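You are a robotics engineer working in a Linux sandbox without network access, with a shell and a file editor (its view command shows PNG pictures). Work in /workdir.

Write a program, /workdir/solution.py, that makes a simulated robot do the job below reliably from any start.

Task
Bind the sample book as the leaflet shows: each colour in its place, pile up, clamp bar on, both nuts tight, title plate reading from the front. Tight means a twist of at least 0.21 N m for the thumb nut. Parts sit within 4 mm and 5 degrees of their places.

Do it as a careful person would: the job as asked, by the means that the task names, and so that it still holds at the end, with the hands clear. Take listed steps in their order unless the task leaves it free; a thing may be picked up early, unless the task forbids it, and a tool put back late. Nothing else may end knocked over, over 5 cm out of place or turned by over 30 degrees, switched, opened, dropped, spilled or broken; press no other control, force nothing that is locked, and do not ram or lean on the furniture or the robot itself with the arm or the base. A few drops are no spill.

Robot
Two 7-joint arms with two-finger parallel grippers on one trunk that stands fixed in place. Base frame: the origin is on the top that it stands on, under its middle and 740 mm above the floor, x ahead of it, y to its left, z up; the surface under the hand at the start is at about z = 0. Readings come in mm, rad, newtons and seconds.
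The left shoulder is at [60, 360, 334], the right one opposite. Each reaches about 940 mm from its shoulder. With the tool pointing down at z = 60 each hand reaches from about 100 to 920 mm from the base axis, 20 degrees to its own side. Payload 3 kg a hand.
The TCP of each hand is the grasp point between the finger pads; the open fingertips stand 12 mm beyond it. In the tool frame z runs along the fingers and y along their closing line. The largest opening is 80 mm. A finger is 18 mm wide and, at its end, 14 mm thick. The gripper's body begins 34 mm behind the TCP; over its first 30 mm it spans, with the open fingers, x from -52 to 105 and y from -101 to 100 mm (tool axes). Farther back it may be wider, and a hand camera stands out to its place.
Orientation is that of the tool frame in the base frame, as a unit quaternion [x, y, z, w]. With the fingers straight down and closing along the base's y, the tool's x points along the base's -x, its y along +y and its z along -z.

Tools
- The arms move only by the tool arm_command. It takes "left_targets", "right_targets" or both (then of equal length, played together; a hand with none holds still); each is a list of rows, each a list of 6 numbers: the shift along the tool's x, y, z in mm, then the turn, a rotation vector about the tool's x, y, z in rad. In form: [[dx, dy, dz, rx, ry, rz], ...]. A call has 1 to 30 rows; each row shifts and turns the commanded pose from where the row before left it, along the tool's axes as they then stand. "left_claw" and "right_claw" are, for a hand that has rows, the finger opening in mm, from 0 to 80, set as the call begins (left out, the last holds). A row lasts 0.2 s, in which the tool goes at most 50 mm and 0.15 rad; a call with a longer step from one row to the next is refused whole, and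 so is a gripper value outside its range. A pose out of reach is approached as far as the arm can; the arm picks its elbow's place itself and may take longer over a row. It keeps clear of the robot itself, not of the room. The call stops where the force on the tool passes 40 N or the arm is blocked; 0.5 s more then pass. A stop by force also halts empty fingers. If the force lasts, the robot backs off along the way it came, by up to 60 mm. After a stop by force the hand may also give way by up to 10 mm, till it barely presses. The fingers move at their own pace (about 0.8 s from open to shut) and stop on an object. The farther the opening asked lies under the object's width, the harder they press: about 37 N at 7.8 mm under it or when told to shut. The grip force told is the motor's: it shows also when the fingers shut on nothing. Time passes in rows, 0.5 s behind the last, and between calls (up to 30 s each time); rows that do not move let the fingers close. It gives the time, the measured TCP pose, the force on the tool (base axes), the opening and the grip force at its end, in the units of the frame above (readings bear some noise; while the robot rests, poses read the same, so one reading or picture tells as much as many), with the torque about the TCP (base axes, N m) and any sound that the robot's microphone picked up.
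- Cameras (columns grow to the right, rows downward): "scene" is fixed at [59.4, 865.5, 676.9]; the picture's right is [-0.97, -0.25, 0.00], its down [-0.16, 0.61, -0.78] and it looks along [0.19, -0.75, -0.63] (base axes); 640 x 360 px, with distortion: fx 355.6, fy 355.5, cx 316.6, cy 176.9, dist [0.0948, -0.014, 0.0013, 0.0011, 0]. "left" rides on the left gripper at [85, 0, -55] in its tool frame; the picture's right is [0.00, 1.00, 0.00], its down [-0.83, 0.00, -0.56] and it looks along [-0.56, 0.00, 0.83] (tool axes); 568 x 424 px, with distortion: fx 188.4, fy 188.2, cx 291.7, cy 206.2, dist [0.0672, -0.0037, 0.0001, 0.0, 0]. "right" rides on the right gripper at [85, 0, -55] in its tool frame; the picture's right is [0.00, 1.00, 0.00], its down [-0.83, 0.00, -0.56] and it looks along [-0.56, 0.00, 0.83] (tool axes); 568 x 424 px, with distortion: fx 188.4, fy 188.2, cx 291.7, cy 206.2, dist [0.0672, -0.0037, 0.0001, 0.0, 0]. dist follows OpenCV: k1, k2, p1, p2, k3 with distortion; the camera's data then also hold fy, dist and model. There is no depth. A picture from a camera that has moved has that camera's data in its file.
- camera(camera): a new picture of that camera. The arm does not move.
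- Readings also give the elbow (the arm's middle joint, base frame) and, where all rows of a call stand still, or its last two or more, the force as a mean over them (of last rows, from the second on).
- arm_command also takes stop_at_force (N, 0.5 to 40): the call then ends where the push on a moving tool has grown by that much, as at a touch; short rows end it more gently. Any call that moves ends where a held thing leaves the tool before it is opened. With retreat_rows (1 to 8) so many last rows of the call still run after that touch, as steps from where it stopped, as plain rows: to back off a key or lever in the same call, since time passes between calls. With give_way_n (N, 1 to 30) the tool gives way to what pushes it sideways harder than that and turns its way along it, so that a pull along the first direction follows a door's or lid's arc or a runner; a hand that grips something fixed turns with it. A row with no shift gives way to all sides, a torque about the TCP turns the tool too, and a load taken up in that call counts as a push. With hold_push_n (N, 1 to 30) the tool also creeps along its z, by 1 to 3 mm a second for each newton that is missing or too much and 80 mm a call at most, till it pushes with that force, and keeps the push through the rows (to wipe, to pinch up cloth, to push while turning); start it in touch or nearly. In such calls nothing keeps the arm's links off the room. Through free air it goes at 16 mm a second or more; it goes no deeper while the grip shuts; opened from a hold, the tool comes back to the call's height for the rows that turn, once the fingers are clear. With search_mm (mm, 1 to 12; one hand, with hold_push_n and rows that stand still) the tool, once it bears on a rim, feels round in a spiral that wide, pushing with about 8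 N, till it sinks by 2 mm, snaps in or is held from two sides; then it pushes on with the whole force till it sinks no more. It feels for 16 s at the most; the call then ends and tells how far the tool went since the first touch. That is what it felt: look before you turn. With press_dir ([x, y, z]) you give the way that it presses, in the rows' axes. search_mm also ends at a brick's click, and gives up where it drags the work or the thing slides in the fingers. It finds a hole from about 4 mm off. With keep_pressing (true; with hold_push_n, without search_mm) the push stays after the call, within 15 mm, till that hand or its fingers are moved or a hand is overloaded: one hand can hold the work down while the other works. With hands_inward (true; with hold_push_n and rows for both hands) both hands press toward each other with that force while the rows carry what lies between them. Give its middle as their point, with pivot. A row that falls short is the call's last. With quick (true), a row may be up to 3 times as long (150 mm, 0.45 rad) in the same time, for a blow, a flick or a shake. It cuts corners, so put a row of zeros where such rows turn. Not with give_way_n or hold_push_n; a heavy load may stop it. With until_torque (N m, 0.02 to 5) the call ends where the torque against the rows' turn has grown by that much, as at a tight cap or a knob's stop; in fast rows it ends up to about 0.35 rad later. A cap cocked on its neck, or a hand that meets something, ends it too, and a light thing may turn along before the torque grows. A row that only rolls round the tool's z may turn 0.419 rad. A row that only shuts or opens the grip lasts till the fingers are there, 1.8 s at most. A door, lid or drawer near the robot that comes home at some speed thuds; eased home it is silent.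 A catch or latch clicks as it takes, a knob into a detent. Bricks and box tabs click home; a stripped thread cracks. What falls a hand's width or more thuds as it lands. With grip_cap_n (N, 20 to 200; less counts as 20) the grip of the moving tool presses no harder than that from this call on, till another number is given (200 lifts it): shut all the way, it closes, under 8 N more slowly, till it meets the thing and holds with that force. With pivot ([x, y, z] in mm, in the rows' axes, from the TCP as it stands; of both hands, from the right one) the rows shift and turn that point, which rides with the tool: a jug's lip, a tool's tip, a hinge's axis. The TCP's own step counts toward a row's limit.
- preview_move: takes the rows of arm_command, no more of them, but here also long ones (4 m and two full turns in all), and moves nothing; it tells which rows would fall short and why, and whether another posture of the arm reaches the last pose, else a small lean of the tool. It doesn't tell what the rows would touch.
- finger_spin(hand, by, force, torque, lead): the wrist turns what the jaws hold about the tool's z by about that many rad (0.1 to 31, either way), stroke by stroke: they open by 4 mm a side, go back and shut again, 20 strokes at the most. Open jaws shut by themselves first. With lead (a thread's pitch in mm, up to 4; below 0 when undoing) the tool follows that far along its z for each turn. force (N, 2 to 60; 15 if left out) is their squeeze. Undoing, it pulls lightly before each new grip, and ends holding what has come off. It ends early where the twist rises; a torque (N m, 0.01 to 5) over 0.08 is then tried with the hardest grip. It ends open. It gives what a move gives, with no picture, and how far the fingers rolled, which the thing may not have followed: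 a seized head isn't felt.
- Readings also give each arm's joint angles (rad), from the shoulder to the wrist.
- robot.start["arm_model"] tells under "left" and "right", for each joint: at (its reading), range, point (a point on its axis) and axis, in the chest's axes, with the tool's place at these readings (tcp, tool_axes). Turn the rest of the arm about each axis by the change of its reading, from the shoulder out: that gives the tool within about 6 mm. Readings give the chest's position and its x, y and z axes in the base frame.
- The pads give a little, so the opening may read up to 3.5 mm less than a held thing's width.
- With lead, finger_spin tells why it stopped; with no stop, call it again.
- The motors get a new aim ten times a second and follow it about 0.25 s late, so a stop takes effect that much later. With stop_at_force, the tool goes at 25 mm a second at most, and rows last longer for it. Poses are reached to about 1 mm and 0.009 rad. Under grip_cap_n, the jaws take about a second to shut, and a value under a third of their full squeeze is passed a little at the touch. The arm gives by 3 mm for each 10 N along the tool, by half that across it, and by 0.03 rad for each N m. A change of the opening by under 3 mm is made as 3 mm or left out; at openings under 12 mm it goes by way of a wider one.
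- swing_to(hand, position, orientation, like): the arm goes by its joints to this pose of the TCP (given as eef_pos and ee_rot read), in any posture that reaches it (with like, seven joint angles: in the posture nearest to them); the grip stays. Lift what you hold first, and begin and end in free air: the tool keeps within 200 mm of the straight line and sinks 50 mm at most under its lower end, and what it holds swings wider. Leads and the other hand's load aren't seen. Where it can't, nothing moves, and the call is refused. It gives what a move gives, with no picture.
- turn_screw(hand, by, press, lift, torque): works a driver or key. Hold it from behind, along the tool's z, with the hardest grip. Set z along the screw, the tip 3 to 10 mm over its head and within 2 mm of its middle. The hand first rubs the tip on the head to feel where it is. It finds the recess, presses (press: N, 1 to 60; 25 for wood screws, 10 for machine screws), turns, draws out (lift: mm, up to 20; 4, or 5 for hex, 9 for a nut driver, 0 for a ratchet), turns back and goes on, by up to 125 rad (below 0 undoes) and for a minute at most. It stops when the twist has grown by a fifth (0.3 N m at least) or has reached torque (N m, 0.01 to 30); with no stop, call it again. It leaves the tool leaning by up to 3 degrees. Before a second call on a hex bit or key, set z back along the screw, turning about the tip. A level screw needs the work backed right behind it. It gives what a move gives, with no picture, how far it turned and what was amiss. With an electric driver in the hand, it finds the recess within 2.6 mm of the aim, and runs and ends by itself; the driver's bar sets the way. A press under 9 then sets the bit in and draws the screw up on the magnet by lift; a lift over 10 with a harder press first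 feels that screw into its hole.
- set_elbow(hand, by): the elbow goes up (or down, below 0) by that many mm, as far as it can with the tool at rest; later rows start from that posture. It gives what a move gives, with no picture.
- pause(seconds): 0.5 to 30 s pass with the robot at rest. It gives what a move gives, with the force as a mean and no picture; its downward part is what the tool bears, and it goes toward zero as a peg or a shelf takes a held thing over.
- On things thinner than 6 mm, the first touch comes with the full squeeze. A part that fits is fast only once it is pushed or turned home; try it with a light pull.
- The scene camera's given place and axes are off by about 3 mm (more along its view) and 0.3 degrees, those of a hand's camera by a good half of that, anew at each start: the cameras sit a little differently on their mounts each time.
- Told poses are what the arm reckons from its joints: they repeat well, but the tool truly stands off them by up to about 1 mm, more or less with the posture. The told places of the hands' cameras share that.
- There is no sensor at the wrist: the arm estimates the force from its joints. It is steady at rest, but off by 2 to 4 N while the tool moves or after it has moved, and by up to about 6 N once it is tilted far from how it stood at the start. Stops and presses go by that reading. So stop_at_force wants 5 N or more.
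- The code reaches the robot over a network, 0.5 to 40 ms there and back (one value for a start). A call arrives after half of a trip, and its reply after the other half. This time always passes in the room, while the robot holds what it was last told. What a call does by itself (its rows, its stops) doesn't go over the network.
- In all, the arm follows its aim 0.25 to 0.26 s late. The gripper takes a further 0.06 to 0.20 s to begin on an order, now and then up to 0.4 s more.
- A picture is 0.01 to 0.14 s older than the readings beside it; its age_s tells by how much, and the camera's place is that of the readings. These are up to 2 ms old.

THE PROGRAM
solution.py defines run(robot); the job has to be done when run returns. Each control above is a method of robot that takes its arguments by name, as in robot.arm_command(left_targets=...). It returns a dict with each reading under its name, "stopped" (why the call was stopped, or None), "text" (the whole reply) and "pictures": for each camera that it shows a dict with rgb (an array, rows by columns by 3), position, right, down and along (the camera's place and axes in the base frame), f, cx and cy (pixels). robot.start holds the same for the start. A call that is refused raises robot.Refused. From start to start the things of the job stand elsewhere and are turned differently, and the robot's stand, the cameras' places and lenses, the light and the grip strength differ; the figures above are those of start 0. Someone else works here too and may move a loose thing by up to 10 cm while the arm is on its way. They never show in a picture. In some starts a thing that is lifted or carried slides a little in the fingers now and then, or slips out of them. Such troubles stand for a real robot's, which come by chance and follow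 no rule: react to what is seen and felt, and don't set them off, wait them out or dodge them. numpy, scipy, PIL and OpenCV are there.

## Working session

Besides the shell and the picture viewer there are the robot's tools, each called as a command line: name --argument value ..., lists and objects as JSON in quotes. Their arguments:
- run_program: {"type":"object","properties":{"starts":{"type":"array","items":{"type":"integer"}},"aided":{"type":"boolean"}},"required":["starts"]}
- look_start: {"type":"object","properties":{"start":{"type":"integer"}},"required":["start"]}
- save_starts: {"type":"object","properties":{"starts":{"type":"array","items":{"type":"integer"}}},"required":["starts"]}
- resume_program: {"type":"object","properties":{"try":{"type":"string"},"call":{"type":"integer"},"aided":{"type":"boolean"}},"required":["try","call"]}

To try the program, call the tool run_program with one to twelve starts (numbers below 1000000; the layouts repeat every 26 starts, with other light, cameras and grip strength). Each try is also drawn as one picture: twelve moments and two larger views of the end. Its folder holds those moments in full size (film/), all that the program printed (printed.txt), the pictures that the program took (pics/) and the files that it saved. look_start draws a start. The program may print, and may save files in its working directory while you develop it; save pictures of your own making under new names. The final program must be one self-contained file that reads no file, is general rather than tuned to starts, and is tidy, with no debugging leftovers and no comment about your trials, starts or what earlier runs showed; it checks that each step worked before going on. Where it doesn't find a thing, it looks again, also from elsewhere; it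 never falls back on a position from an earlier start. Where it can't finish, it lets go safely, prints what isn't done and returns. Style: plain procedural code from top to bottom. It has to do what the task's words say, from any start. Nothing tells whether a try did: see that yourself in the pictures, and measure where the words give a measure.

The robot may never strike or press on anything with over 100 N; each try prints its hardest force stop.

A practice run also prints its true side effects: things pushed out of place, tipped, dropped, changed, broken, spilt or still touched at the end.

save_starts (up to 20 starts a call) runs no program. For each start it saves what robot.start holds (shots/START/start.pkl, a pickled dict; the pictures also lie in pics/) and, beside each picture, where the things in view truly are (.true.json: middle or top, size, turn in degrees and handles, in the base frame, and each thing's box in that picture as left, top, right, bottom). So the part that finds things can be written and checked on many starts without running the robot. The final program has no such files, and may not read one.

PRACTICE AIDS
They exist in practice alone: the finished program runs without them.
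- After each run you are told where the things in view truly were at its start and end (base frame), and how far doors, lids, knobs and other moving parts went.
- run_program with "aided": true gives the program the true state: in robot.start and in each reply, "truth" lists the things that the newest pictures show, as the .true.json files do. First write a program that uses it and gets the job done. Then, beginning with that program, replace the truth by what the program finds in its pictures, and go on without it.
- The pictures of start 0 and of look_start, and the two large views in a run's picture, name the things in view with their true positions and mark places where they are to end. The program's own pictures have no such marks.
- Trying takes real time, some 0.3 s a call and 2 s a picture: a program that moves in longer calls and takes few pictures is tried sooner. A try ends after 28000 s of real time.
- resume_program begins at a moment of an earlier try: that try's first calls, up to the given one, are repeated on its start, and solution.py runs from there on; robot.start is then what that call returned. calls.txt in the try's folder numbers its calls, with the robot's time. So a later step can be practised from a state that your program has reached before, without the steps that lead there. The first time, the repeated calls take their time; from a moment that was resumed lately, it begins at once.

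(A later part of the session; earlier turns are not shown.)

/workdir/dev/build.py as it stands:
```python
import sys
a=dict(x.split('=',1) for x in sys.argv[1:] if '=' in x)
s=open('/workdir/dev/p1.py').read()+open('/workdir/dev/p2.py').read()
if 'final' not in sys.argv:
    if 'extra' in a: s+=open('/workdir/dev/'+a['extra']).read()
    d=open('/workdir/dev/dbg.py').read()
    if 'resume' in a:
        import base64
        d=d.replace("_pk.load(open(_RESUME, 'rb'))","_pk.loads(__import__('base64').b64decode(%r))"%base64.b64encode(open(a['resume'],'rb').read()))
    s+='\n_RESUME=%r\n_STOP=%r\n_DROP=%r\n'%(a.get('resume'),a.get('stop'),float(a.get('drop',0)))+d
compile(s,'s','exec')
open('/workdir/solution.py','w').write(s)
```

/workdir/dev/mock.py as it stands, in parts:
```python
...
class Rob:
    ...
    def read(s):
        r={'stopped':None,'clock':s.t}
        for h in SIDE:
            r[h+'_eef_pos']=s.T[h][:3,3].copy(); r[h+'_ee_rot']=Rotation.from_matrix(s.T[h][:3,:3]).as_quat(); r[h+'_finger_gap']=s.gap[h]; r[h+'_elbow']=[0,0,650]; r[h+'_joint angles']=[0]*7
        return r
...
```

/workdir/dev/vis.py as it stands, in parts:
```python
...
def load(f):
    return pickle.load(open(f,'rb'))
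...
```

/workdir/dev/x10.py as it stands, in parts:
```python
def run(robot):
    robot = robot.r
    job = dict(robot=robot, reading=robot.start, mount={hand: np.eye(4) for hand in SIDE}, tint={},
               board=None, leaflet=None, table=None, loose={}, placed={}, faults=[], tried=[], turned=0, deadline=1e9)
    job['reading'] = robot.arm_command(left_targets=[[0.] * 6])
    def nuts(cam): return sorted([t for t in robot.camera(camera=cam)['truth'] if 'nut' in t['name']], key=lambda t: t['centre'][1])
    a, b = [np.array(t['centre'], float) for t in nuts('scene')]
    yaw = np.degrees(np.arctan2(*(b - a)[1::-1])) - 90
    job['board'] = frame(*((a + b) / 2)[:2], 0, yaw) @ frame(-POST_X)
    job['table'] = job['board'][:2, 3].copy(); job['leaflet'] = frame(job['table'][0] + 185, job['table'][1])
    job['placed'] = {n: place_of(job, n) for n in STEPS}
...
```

View /workdir/dev/b.png

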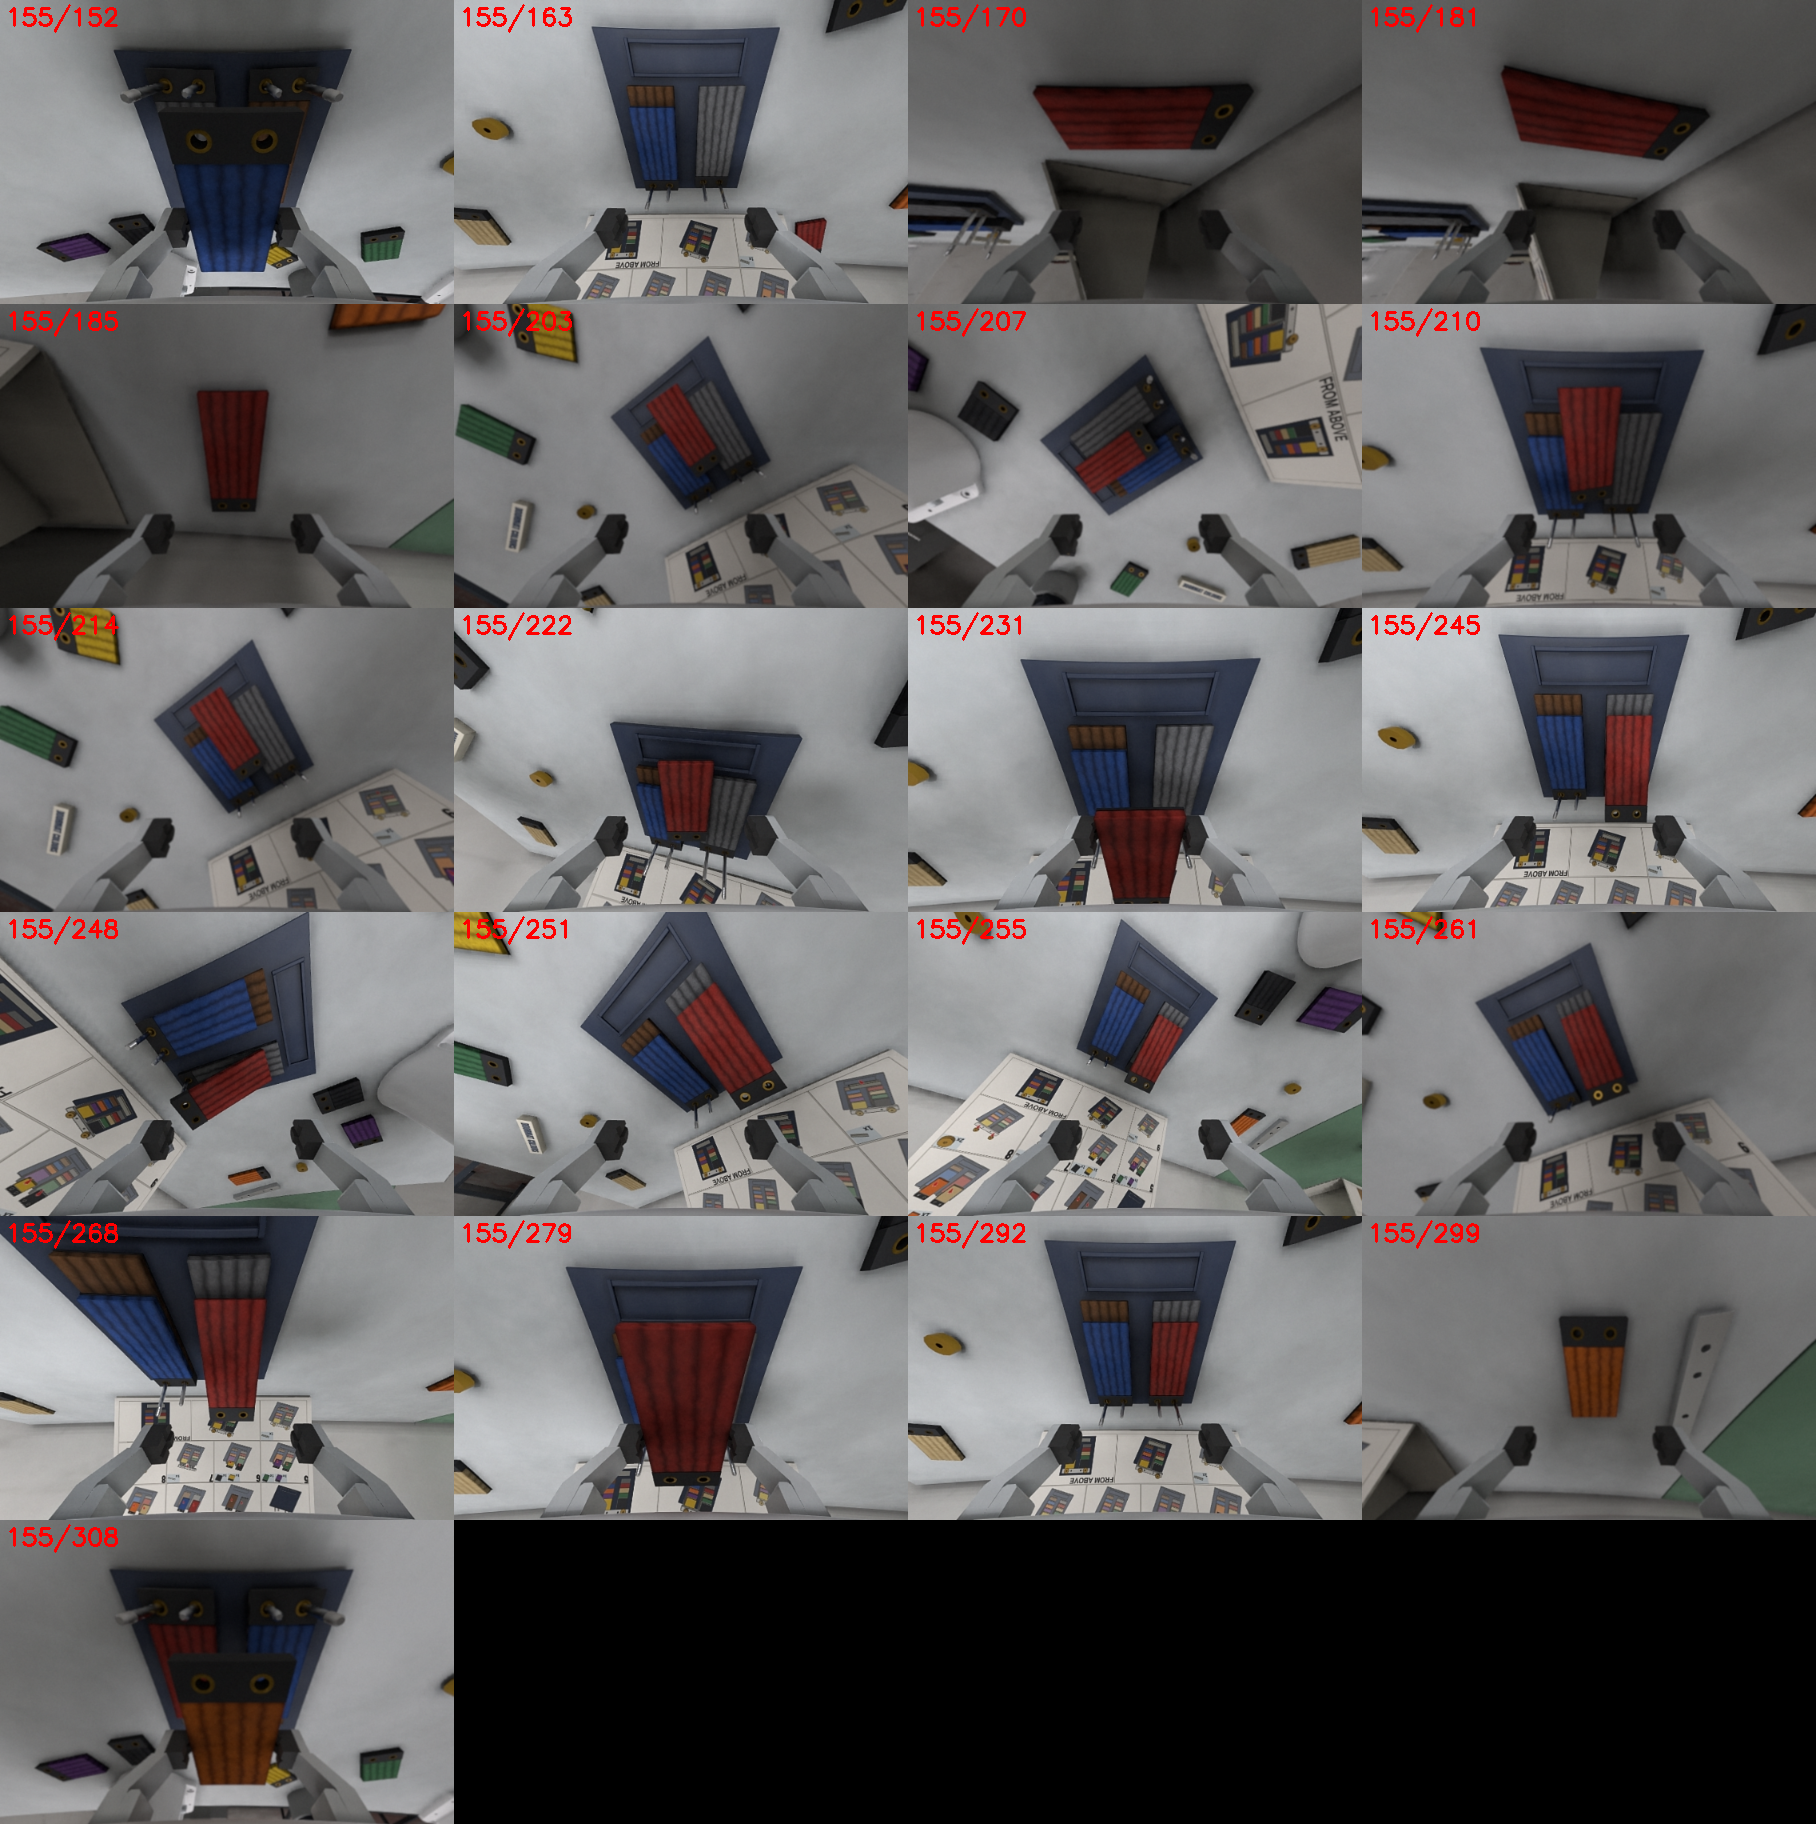

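View /workdir/dev/a.png

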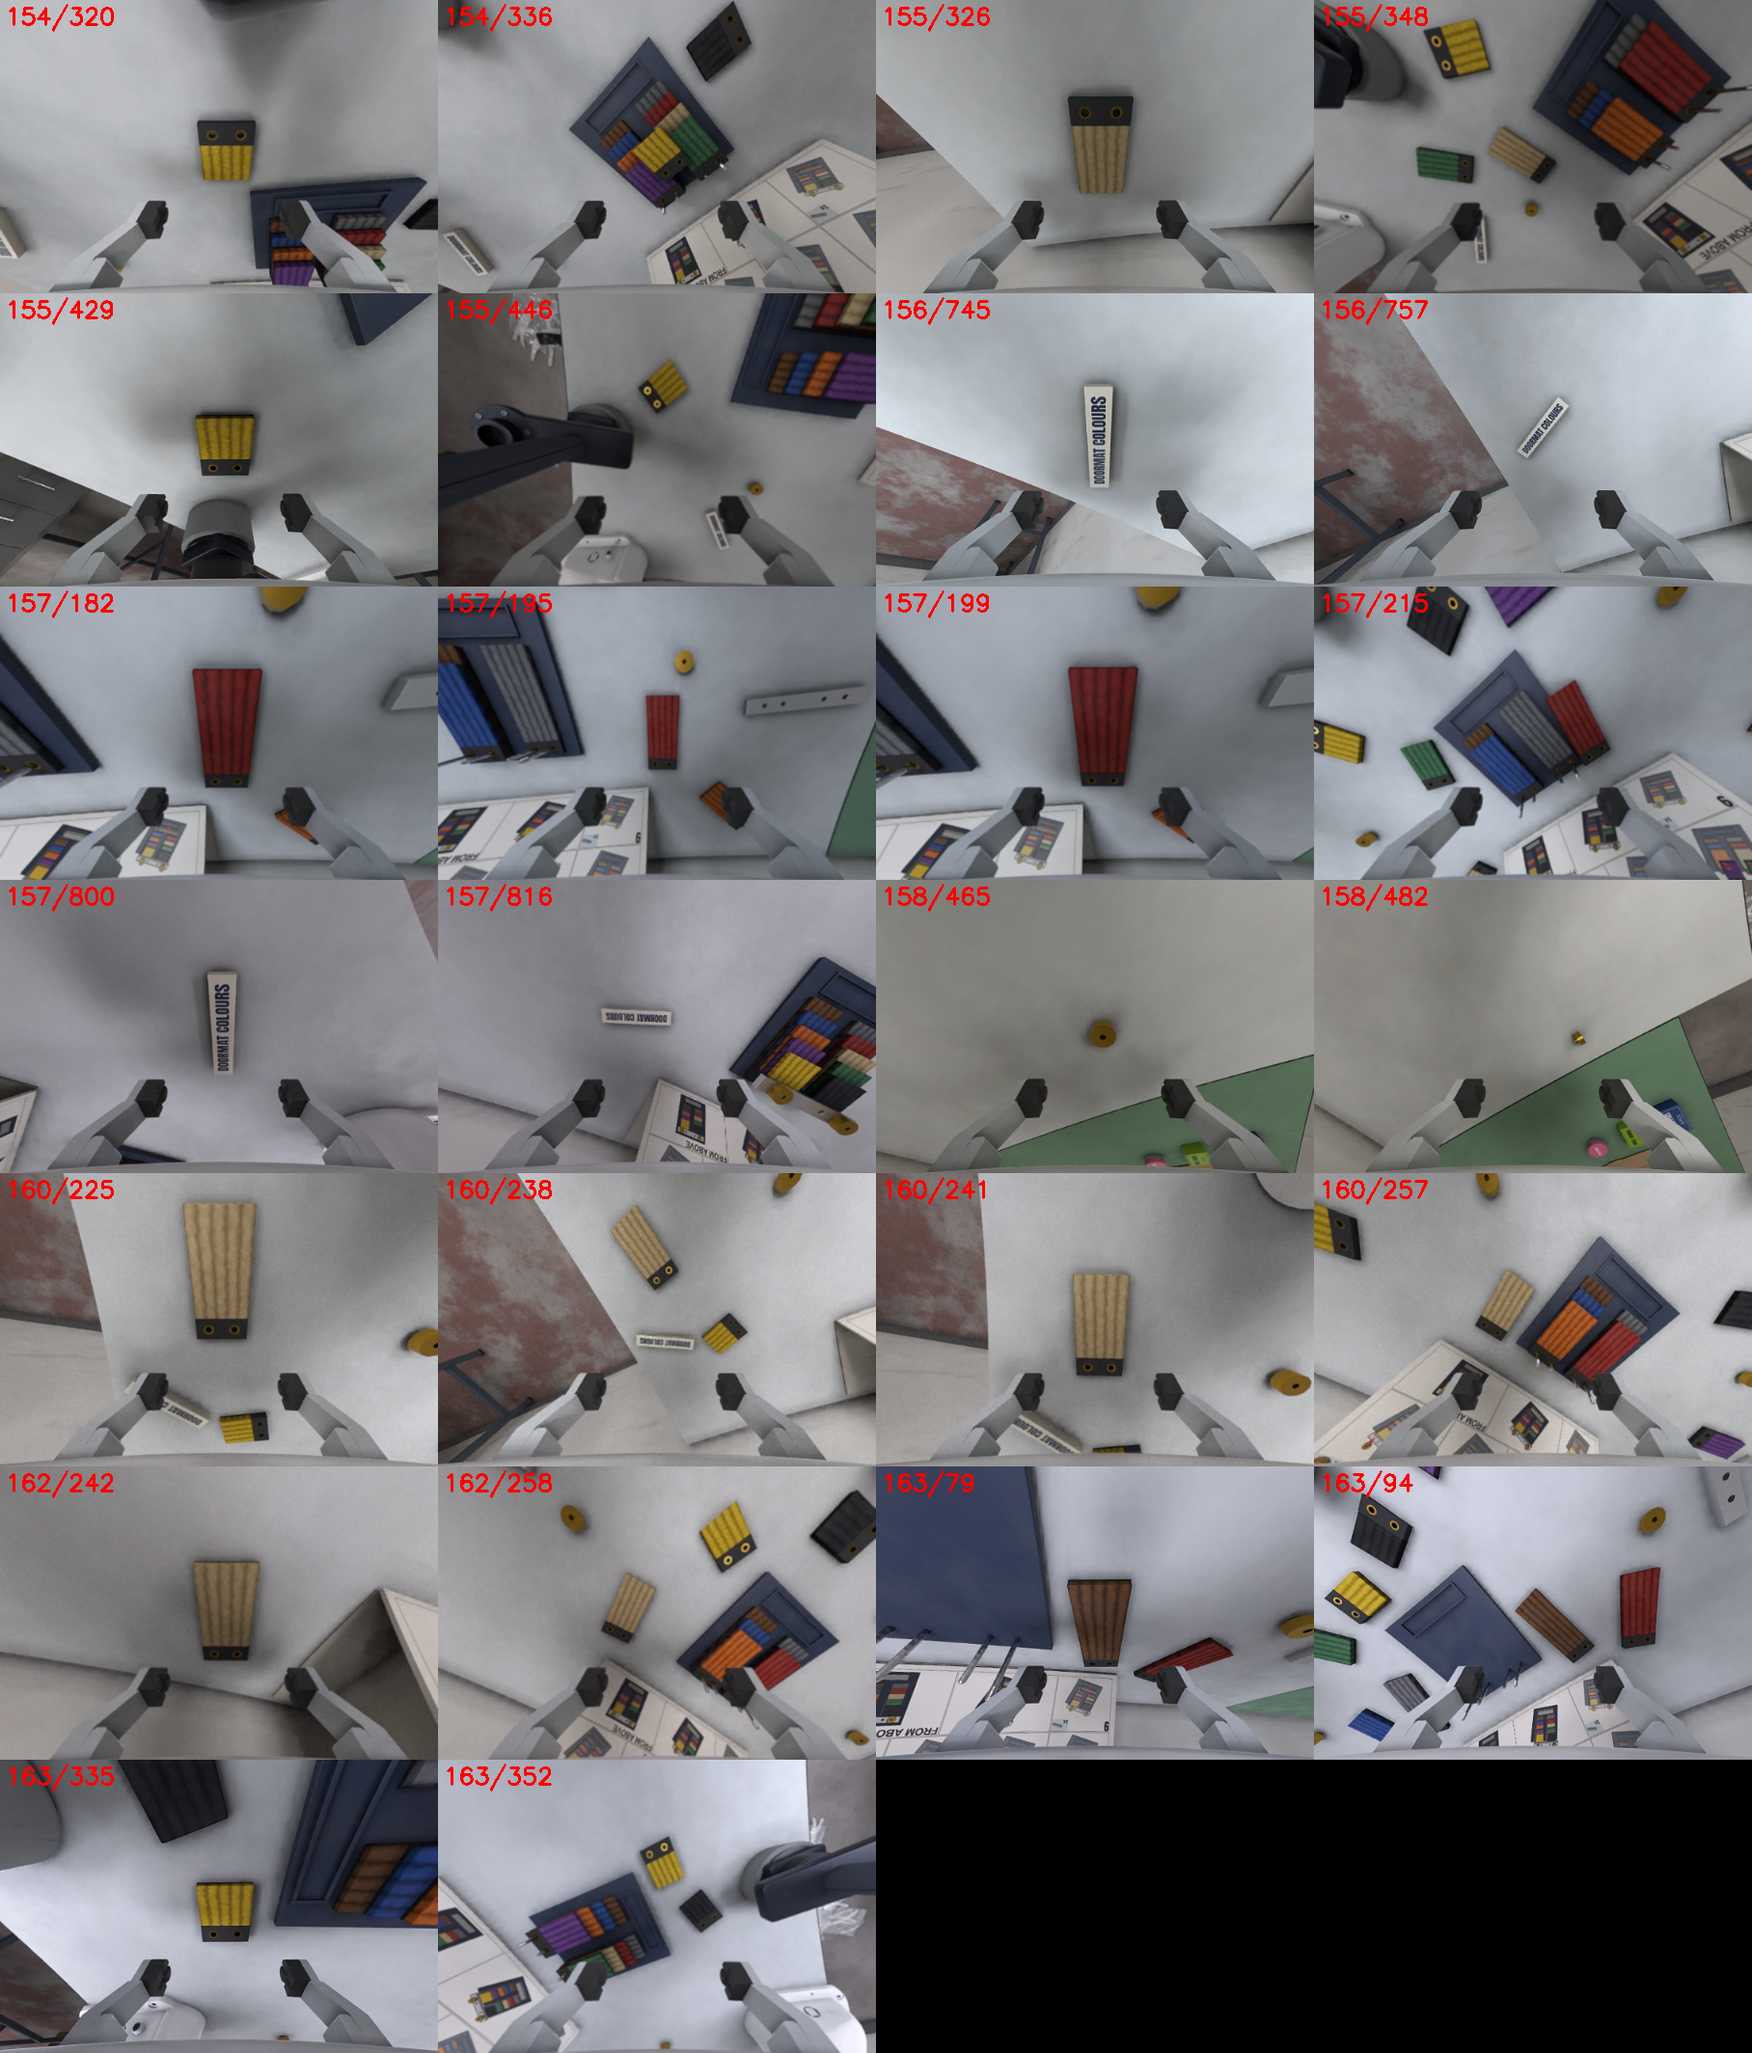

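```bash
cd /workdir; python3 - <<'E'
import glob,pickle,numpy as np
for a,b in (('047_start96','031_start96'),('047_start97','031_start97'),('047_start104','034_start104'),('047_start113','034_start113'),('047_start111','034_start111'),('047_start131','041_start131')):
    for d in (a,b):
        g=[]
        for f in sorted(glob.glob('runs/%s/v0*.pkl'%d)):
            v=pickle.load(open(f,'rb')); r=v['r']; h=v['hand']
            if 10<r[h+'_finger_gap']<58 and r[h+'_grip_force']>5: g.append('%s%.0f'%(h[0],r[h+'_grip_force']))
        print(d,*g)
E
sed -i "s/tint={},$/tint={}, posture={},/" dev/x10.py; python3 dev/build.py extra=x10.py; grep -c posture dev/x10.py
```

```text
047_start96 l44 l44 r44 l44 l44 r44 l43 l44 l44 r44 l44 l44 r44 r44
031_start96 l44 l44 r44 l44 l44 r44 l44 l44 l43 r43 l44 l44 r43 r44
047_start97 l21 r21 r21 l21 l20 r21 l22 l20 r21 r21 l21 r21 r22 r21
031_start97 l22 l20 l21 r21 r21 l21 l21 r21 l21 l21 r21 r21 l21 r21 r21 r21
047_start104 l43 r43 l44 l43 l43 r43 r43 l43 l43 l43 r43 r43 r43 r43
034_start104 l43 r43 l43 l43 l42 r43 r43 l43 l44 l42 l43 r43 r43 r43
047_start113 l28 r28 r28 l28 l28 r27 l28 r28 r28 l28 l28 r28 r28
034_start113 l28 r27 r28 l28 l28 r28 l28 l28 r28 l28 l28 r28 r28
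047_start111 l38 r38 r38 l37 l38 r38 r38 l38 l38 l38 l38 l38 r38 r38
034_start111 l37 r37 r37 l37 l38 r38 r37 l38 l38 l38 l39 r38 r38 r38
047_start131 l42 r42 r42 l42 l42 r41 r41 r42 l42 r42 l42 l42 r42 r42
041_start131
1
```

resume_program --try "050_start163" --call 772 --aided true

```text
start 163: the program ran to its end; ended at 1293 s after 120 calls; force stops 0; side effects: none; picture: runs/051_start163/film.png
truly, at the start (base frame, mm): grey swatch middle [385.0, -210.0, 5.0], turned -106.0 degrees; brown swatch middle [416.0, 141.0, 5.0], turned -79.0 degrees; red swatch middle [470.0, 278.0, 5.0], turned -115.0 degrees; blue swatch middle [392.0, -322.0, 5.0], turned -83.0 degrees; beige swatch middle [627.0, -410.0, 5.0], turned -87.0 degrees; orange swatch middle [371.0, 503.0, 5.0], turned 104.0 degrees; green swatch middle [186.0, -223.0, 5.0], turned 123.0 degrees; purple swatch middle [92.0, 160.0, 5.0], turned 25.0 degrees; black swatch middle [135.0, 14.0, 5.0], turned 18.0 degrees; yellow swatch middle [171.0, -99.0, 5.0], turned -179.0 degrees; clamp bar middle [335.0, 427.0, 5.0], turned 0.0 degrees; title plate middle [404.0, -530.0, 7.0], turned -2.0 degrees; thumb nut middle [353.0, 343.0, 8.0], turned 85.0 degrees; thumb nut middle [307.0, -440.0, 8.0], turned -108.0 degrees; leaflet middle [629.0, -15.0, 133.0], turned -90.0 degrees; sample board middle [340.0, -15.0, 39.0], turned -90.0 degrees
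truly, at the end (base frame, mm): grey swatch middle [354.0, 27.0, 16.0], turned -92.0 degrees; brown swatch middle [350.0, -59.0, 16.0], turned -92.0 degrees; red swatch middle [365.0, 27.0, 24.0], turned -92.0 degrees; blue swatch middle [361.0, -59.0, 24.0], turned -92.0 degrees; beige swatch middle [376.0, 26.0, 33.0], turned -92.0 degrees; orange swatch middle [372.0, -60.0, 33.0], turned -92.0 degrees; green swatch middle [387.0, 26.0, 42.0], turned -92.0 degrees; purple swatch middle [383.0, -59.0, 42.0], turned -92.0 degrees; black swatch middle [397.0, 25.0, 51.0], turned -92.0 degrees; yellow swatch middle [395.0, -60.0, 51.0], turned -92.0 degrees; clamp bar middle [420.0, -19.0, 61.0], turned -92.0 degrees; title plate middle [246.0, -12.0, 18.0], turned -92.0 degrees; thumb nut middle [418.0, -75.0, 73.0], turned -30.0 degrees; thumb nut middle [422.0, 39.0, 73.0], turned -177.0 degrees; sample board middle [332.0, -15.0, 39.0], turned -92.0 degrees; leaflet middle [629.0, -15.0, 133.0], turned -90.0 degrees
first nut left grip 40.8 idle -0.00 twist/gap/nut turned: 0.49/25.5/+7 0.56/26.2/+9 0.43/26.9/+10 0.18/26.9/+11 0.06/26.2/+11 -0.01/25.2/+11 0.60/25.8/+13 0.49/26.9/+14
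second nut left grip 41.0 idle 0.04 twist/gap/nut turned: -0.06/25.8/-0 0.08/25.2/+1 0.40/25.2/+9 0.59/25.5/+17 0.49/26.5/+18 0.37/26.9/+19 0.21/26.9/+19 0.04/25.8/+19
```

```bash
cd /workdir; python3 dev/build.py final; cmp solution.py dev/final_050.py && cmp solution.py runs/050_start163/solution.py && echo "identical to the file that ran 152-163"; wc -l solution.py; awk 'length>128' solution.py | wc -l; grep -nE "open\(|pickle|truth|imwrite|\.load|_log|sleep|TODO|debug|start [0-9]|layout|trial" solution.py; grep -nE "^(import|from) |print\(" solution.py; python3 - <<'E'
import ast,re
s=open('/workdir/solution.py').read(); t=ast.parse(s)
names=[n.name for n in t.body if isinstance(n,ast.FunctionDef)]+[x.id for n in t.body if isinstance(n,ast.Assign) for g in n.targets for x in ast.walk(g) if isinstance(x,ast.Name)]
print('unused:',[n for n in names if len(re.findall(r'\b%s\b'%n,s))<2])
E
sed -n 1,75p solution.py
```

```text
identical to the file that ran 152-163
1712 solution.py
0
556:            trials = (middles[:, None] + scale * lattice((-1, 0, 1), (-1, 0, 1))).reshape(-1, 3)
557:            cover, bore = draw_nuts(eye, rays, trials, np.repeat(poses[:, :3, 2], 9, 0))
559:            middles = trials.reshape(-1, 9, 3)[np.arange(len(poses)), scores.argmax(1)]
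7:import contextlib
8:import itertools
10:import cv2
11:import numpy as np
12:from scipy.optimize import least_squares
13:from scipy.spatial.transform import Rotation
1650:                print(f"The {name} took a twist of about {twist:.2f} N m.")
1702:        print("Not done: the board or the leaflet was not found, so nothing is bound.")
1712:    print("Not done: " + "; ".join(faults) + "." if faults else "The sample book is bound.")
unused: ['run']
"""Bind the sample book: ten swatches, the clamp bar, two thumb nuts, the title plate.

Lengths are in mm and angles in degrees. A pose is a 4 x 4 matrix in the base frame.
A part's own frame lies in the middle of its underside, with x along its length
(toward a swatch's head, or the way that the title reads) and z up.
"""
import contextlib
import itertools

import cv2
import numpy as np
from scipy.optimize import least_squares
from scipy.spatial.transform import Rotation

# ---------------------------------------------------------------- the kit

BOARD_TOP = 10.0
POST_X = 87.6
POSTS = ((-57, 79), (-29, 66), (29, 66), (57, 79))      # y on the board, height of the tip
POST_TOP = 79.0
BAR_SEAT = BOARD_TOP + 45.5
TIGHT = 0.21                                            # N m
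NUT_MIDDLE, NUT_HEAD = (0, 0, 7.5), (0, 0, 10)          # the head is 10 thick and stands on a collar
HEAD_COLOUR = (0.28, 0.28, 0.29)
BACK_COLOUR = (0.24, 0.245, 0.26)
BACKING_COLOUR = (0.12, 0.12, 0.12)
BRIGHTER = np.full(3, 0.58)
OFF_BOARD = (0.6, 0.15, -0.3)                           # brighter and less blue

# The leaflet's steps in their order: name, length, colour against the table, pile, layer.
SWATCHES = (
    ("brown", 160, (0.51, 0.36, 0.25), -43, 0), ("grey", 160, (0.51, 0.51, 0.52), 43, 0),
    ("blue", 138, (0.26, 0.37, 0.63), -43, 1), ("red", 138, (0.69, 0.25, 0.23), 43, 1),
    ("orange", 116, (0.92, 0.47, 0.20), -43, 2), ("beige", 116, (0.92, 0.80, 0.58), 43, 2),
    ("purple", 94, (0.46, 0.29, 0.56), -43, 3), ("green", 94, (0.32, 0.50, 0.36), 43, 3),
    ("yellow", 72, (0.92, 0.76, 0.21), -43, 4), ("black", 72, (0.21, 0.21, 0.22), 43, 4),
)
# Each part: its kind, size, colour, holes (x, y), and place on the board (x, y, z, yaw).
PARTS = {name + " swatch": dict(kind="swatch", size=(length, 55, 9), colour=colour,
                                holes=[(length / 2 - 12, y) for y in (-14, 14)],
                                place=(POST_X + 12 - length / 2, pile, BOARD_TOP + 9 * layer, 0))
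         for name, length, colour, pile, layer in SWATCHES}
PARTS["clamp bar"] = dict(kind="bar", size=(170, 24, 10), holes=[(y, 0) for y, _ in POSTS],
                          place=(POST_X, 0, BAR_SEAT, 90))
for _name, _y in (("first nut", -57), ("second nut", 57)):
    PARTS[_name] = dict(kind="nut", size=(27, 27, 15), holes=[(0, 0)],
                        place=(POST_X, _y, BAR_SEAT + 10, 0))
PARTS["title plate"] = dict(kind="plate", size=(120, 24, 13), holes=[], place=(-86.2, 0, BOARD_TOP, -90))
STEPS = tuple(PARTS)

# A part that has fallen may lie face down or stand on its edge. Each such lie goes by a name of its own.
for _name in STEPS:
    _kind, (_length, _width, _height) = PARTS[_name]["kind"], PARTS[_name]["size"]
    if _kind in ("swatch", "plate"):
        PARTS[_name + " face down"] = dict(kind=_kind + " back", size=(_length, _width, _height), holes=[], step=_name)
    if _kind in ("bar", "plate"):
        PARTS[_name + " on edge"] = dict(kind="edge", size=(_length, _height, _width), holes=[], step=_name)
BOARD = dict(kind="board", size=(220, 190, BOARD_TOP), colour=(0.35, 0.39, 0.47), holes=[])

# The title as it reads, in cells of 1 x 2 mm.
TITLE = (
    ".######..#####...####..######..###...###...####.######.....#####..#####..###....#####.###.#########..#####..",
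    ".###.##.###.###.######.###.##.#####.#####.#####..####.....##############.###...######.###.#################.",
    ".###.##.###.###.##..##.######.#####.#####.######..###.....###.######.###.###...###.######.##########.###....",
    ".###.##.###.###.##..##.######.###########.######..###.....###....###.###.###...###.######.#########...####..",
    ".###.##.###.###.##..##.###.##.###.###.###.######..###.....###.######.###.###...###.##.###.######.######.###.",
    ".######..######.######.###.##.###.###.###.######..###.....#######.######.####..######.######.###.###.######.",
    "..####....###....####...##.##..#...#...#..##..##..##........###....####..#####..####....###...##.##...####..",
)
LEAFLET_UP = np.array([0.454, 0, 0.891])                # up along its leaning face
SHOULDER = {"left": np.array([60.0, 360, 334]), "right": np.array([60.0, -360, 334])}
SIDE = {"left": 1, "right": -1}


# ---------------------------------------------------------------- geometry
```

```bash
cd /workdir; grep -n "#" dev/final_050.py | grep -v -- "-----" | sed 's/^\([0-9]*\):.*#/\1 #/' | cut -c1-150
```

```text
19 # y on the board, height of the tip
22 # N m
23 # the head is 10 thick and stands on a collar
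28 # brighter and less blue
30 # The leaflet's steps in their order: name, length, colour against the table, pile, layer.
38 # Each part: its kind, size, colour, holes (x, y), and place on the board (x, y, z, yaw).
51 # A part that has fallen may lie face down or stand on its edge. Each such lie goes by a name of its own.
60 # The title as it reads, in cells of 1 x 2 mm.
62 #..",
63 #.",
64 #....",
65 #..",
66 #.",
67 #.",
68 #..",
70 # up along its leaning face
190 # pictures are laid flat at about the height of the parts' tops
394 # light and shade on the board make no edge
395 # a fifth of the whole change just counts
411 # where the title begins
412 # and where it ends
422 # the pile's edge, and the sunk head
480 # its ends hardly show
486 #" for cell in row] for row in TITLE], np.float32), (0, 0), 0.8, sigmaY=0.4)
528 # head and collar
608 # The hand without its fingers: body, side box, camera, wrist. Each is x0, x1, y0, y1, z0, z1 in the tool frame.
611 # seconds that one part may take
612 # the last two only to turn a nut over
613 # a grip begins and ends this far back along the fingers
614 # The ways that a hand may take, from the most direct one on: least height, least and greatest radius.
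702 # the tips may come near a surface
871 # least trust for a finding to count
938 # no loose swatch is left to be taken for one
1100 # only on the table is that told for sure
1423 # a slanting grip leaves no room for other fingers
1480 # the part may hide or shade the board's ends, so the sides alone will do
1579 # the wrist's turn where a stroke begins
1580 # how far it can turn from there
1581 # a nut takes more turning than this to reach the bar
1582 # N; the fingers slip round the head at about 0.015 N m for each N
```

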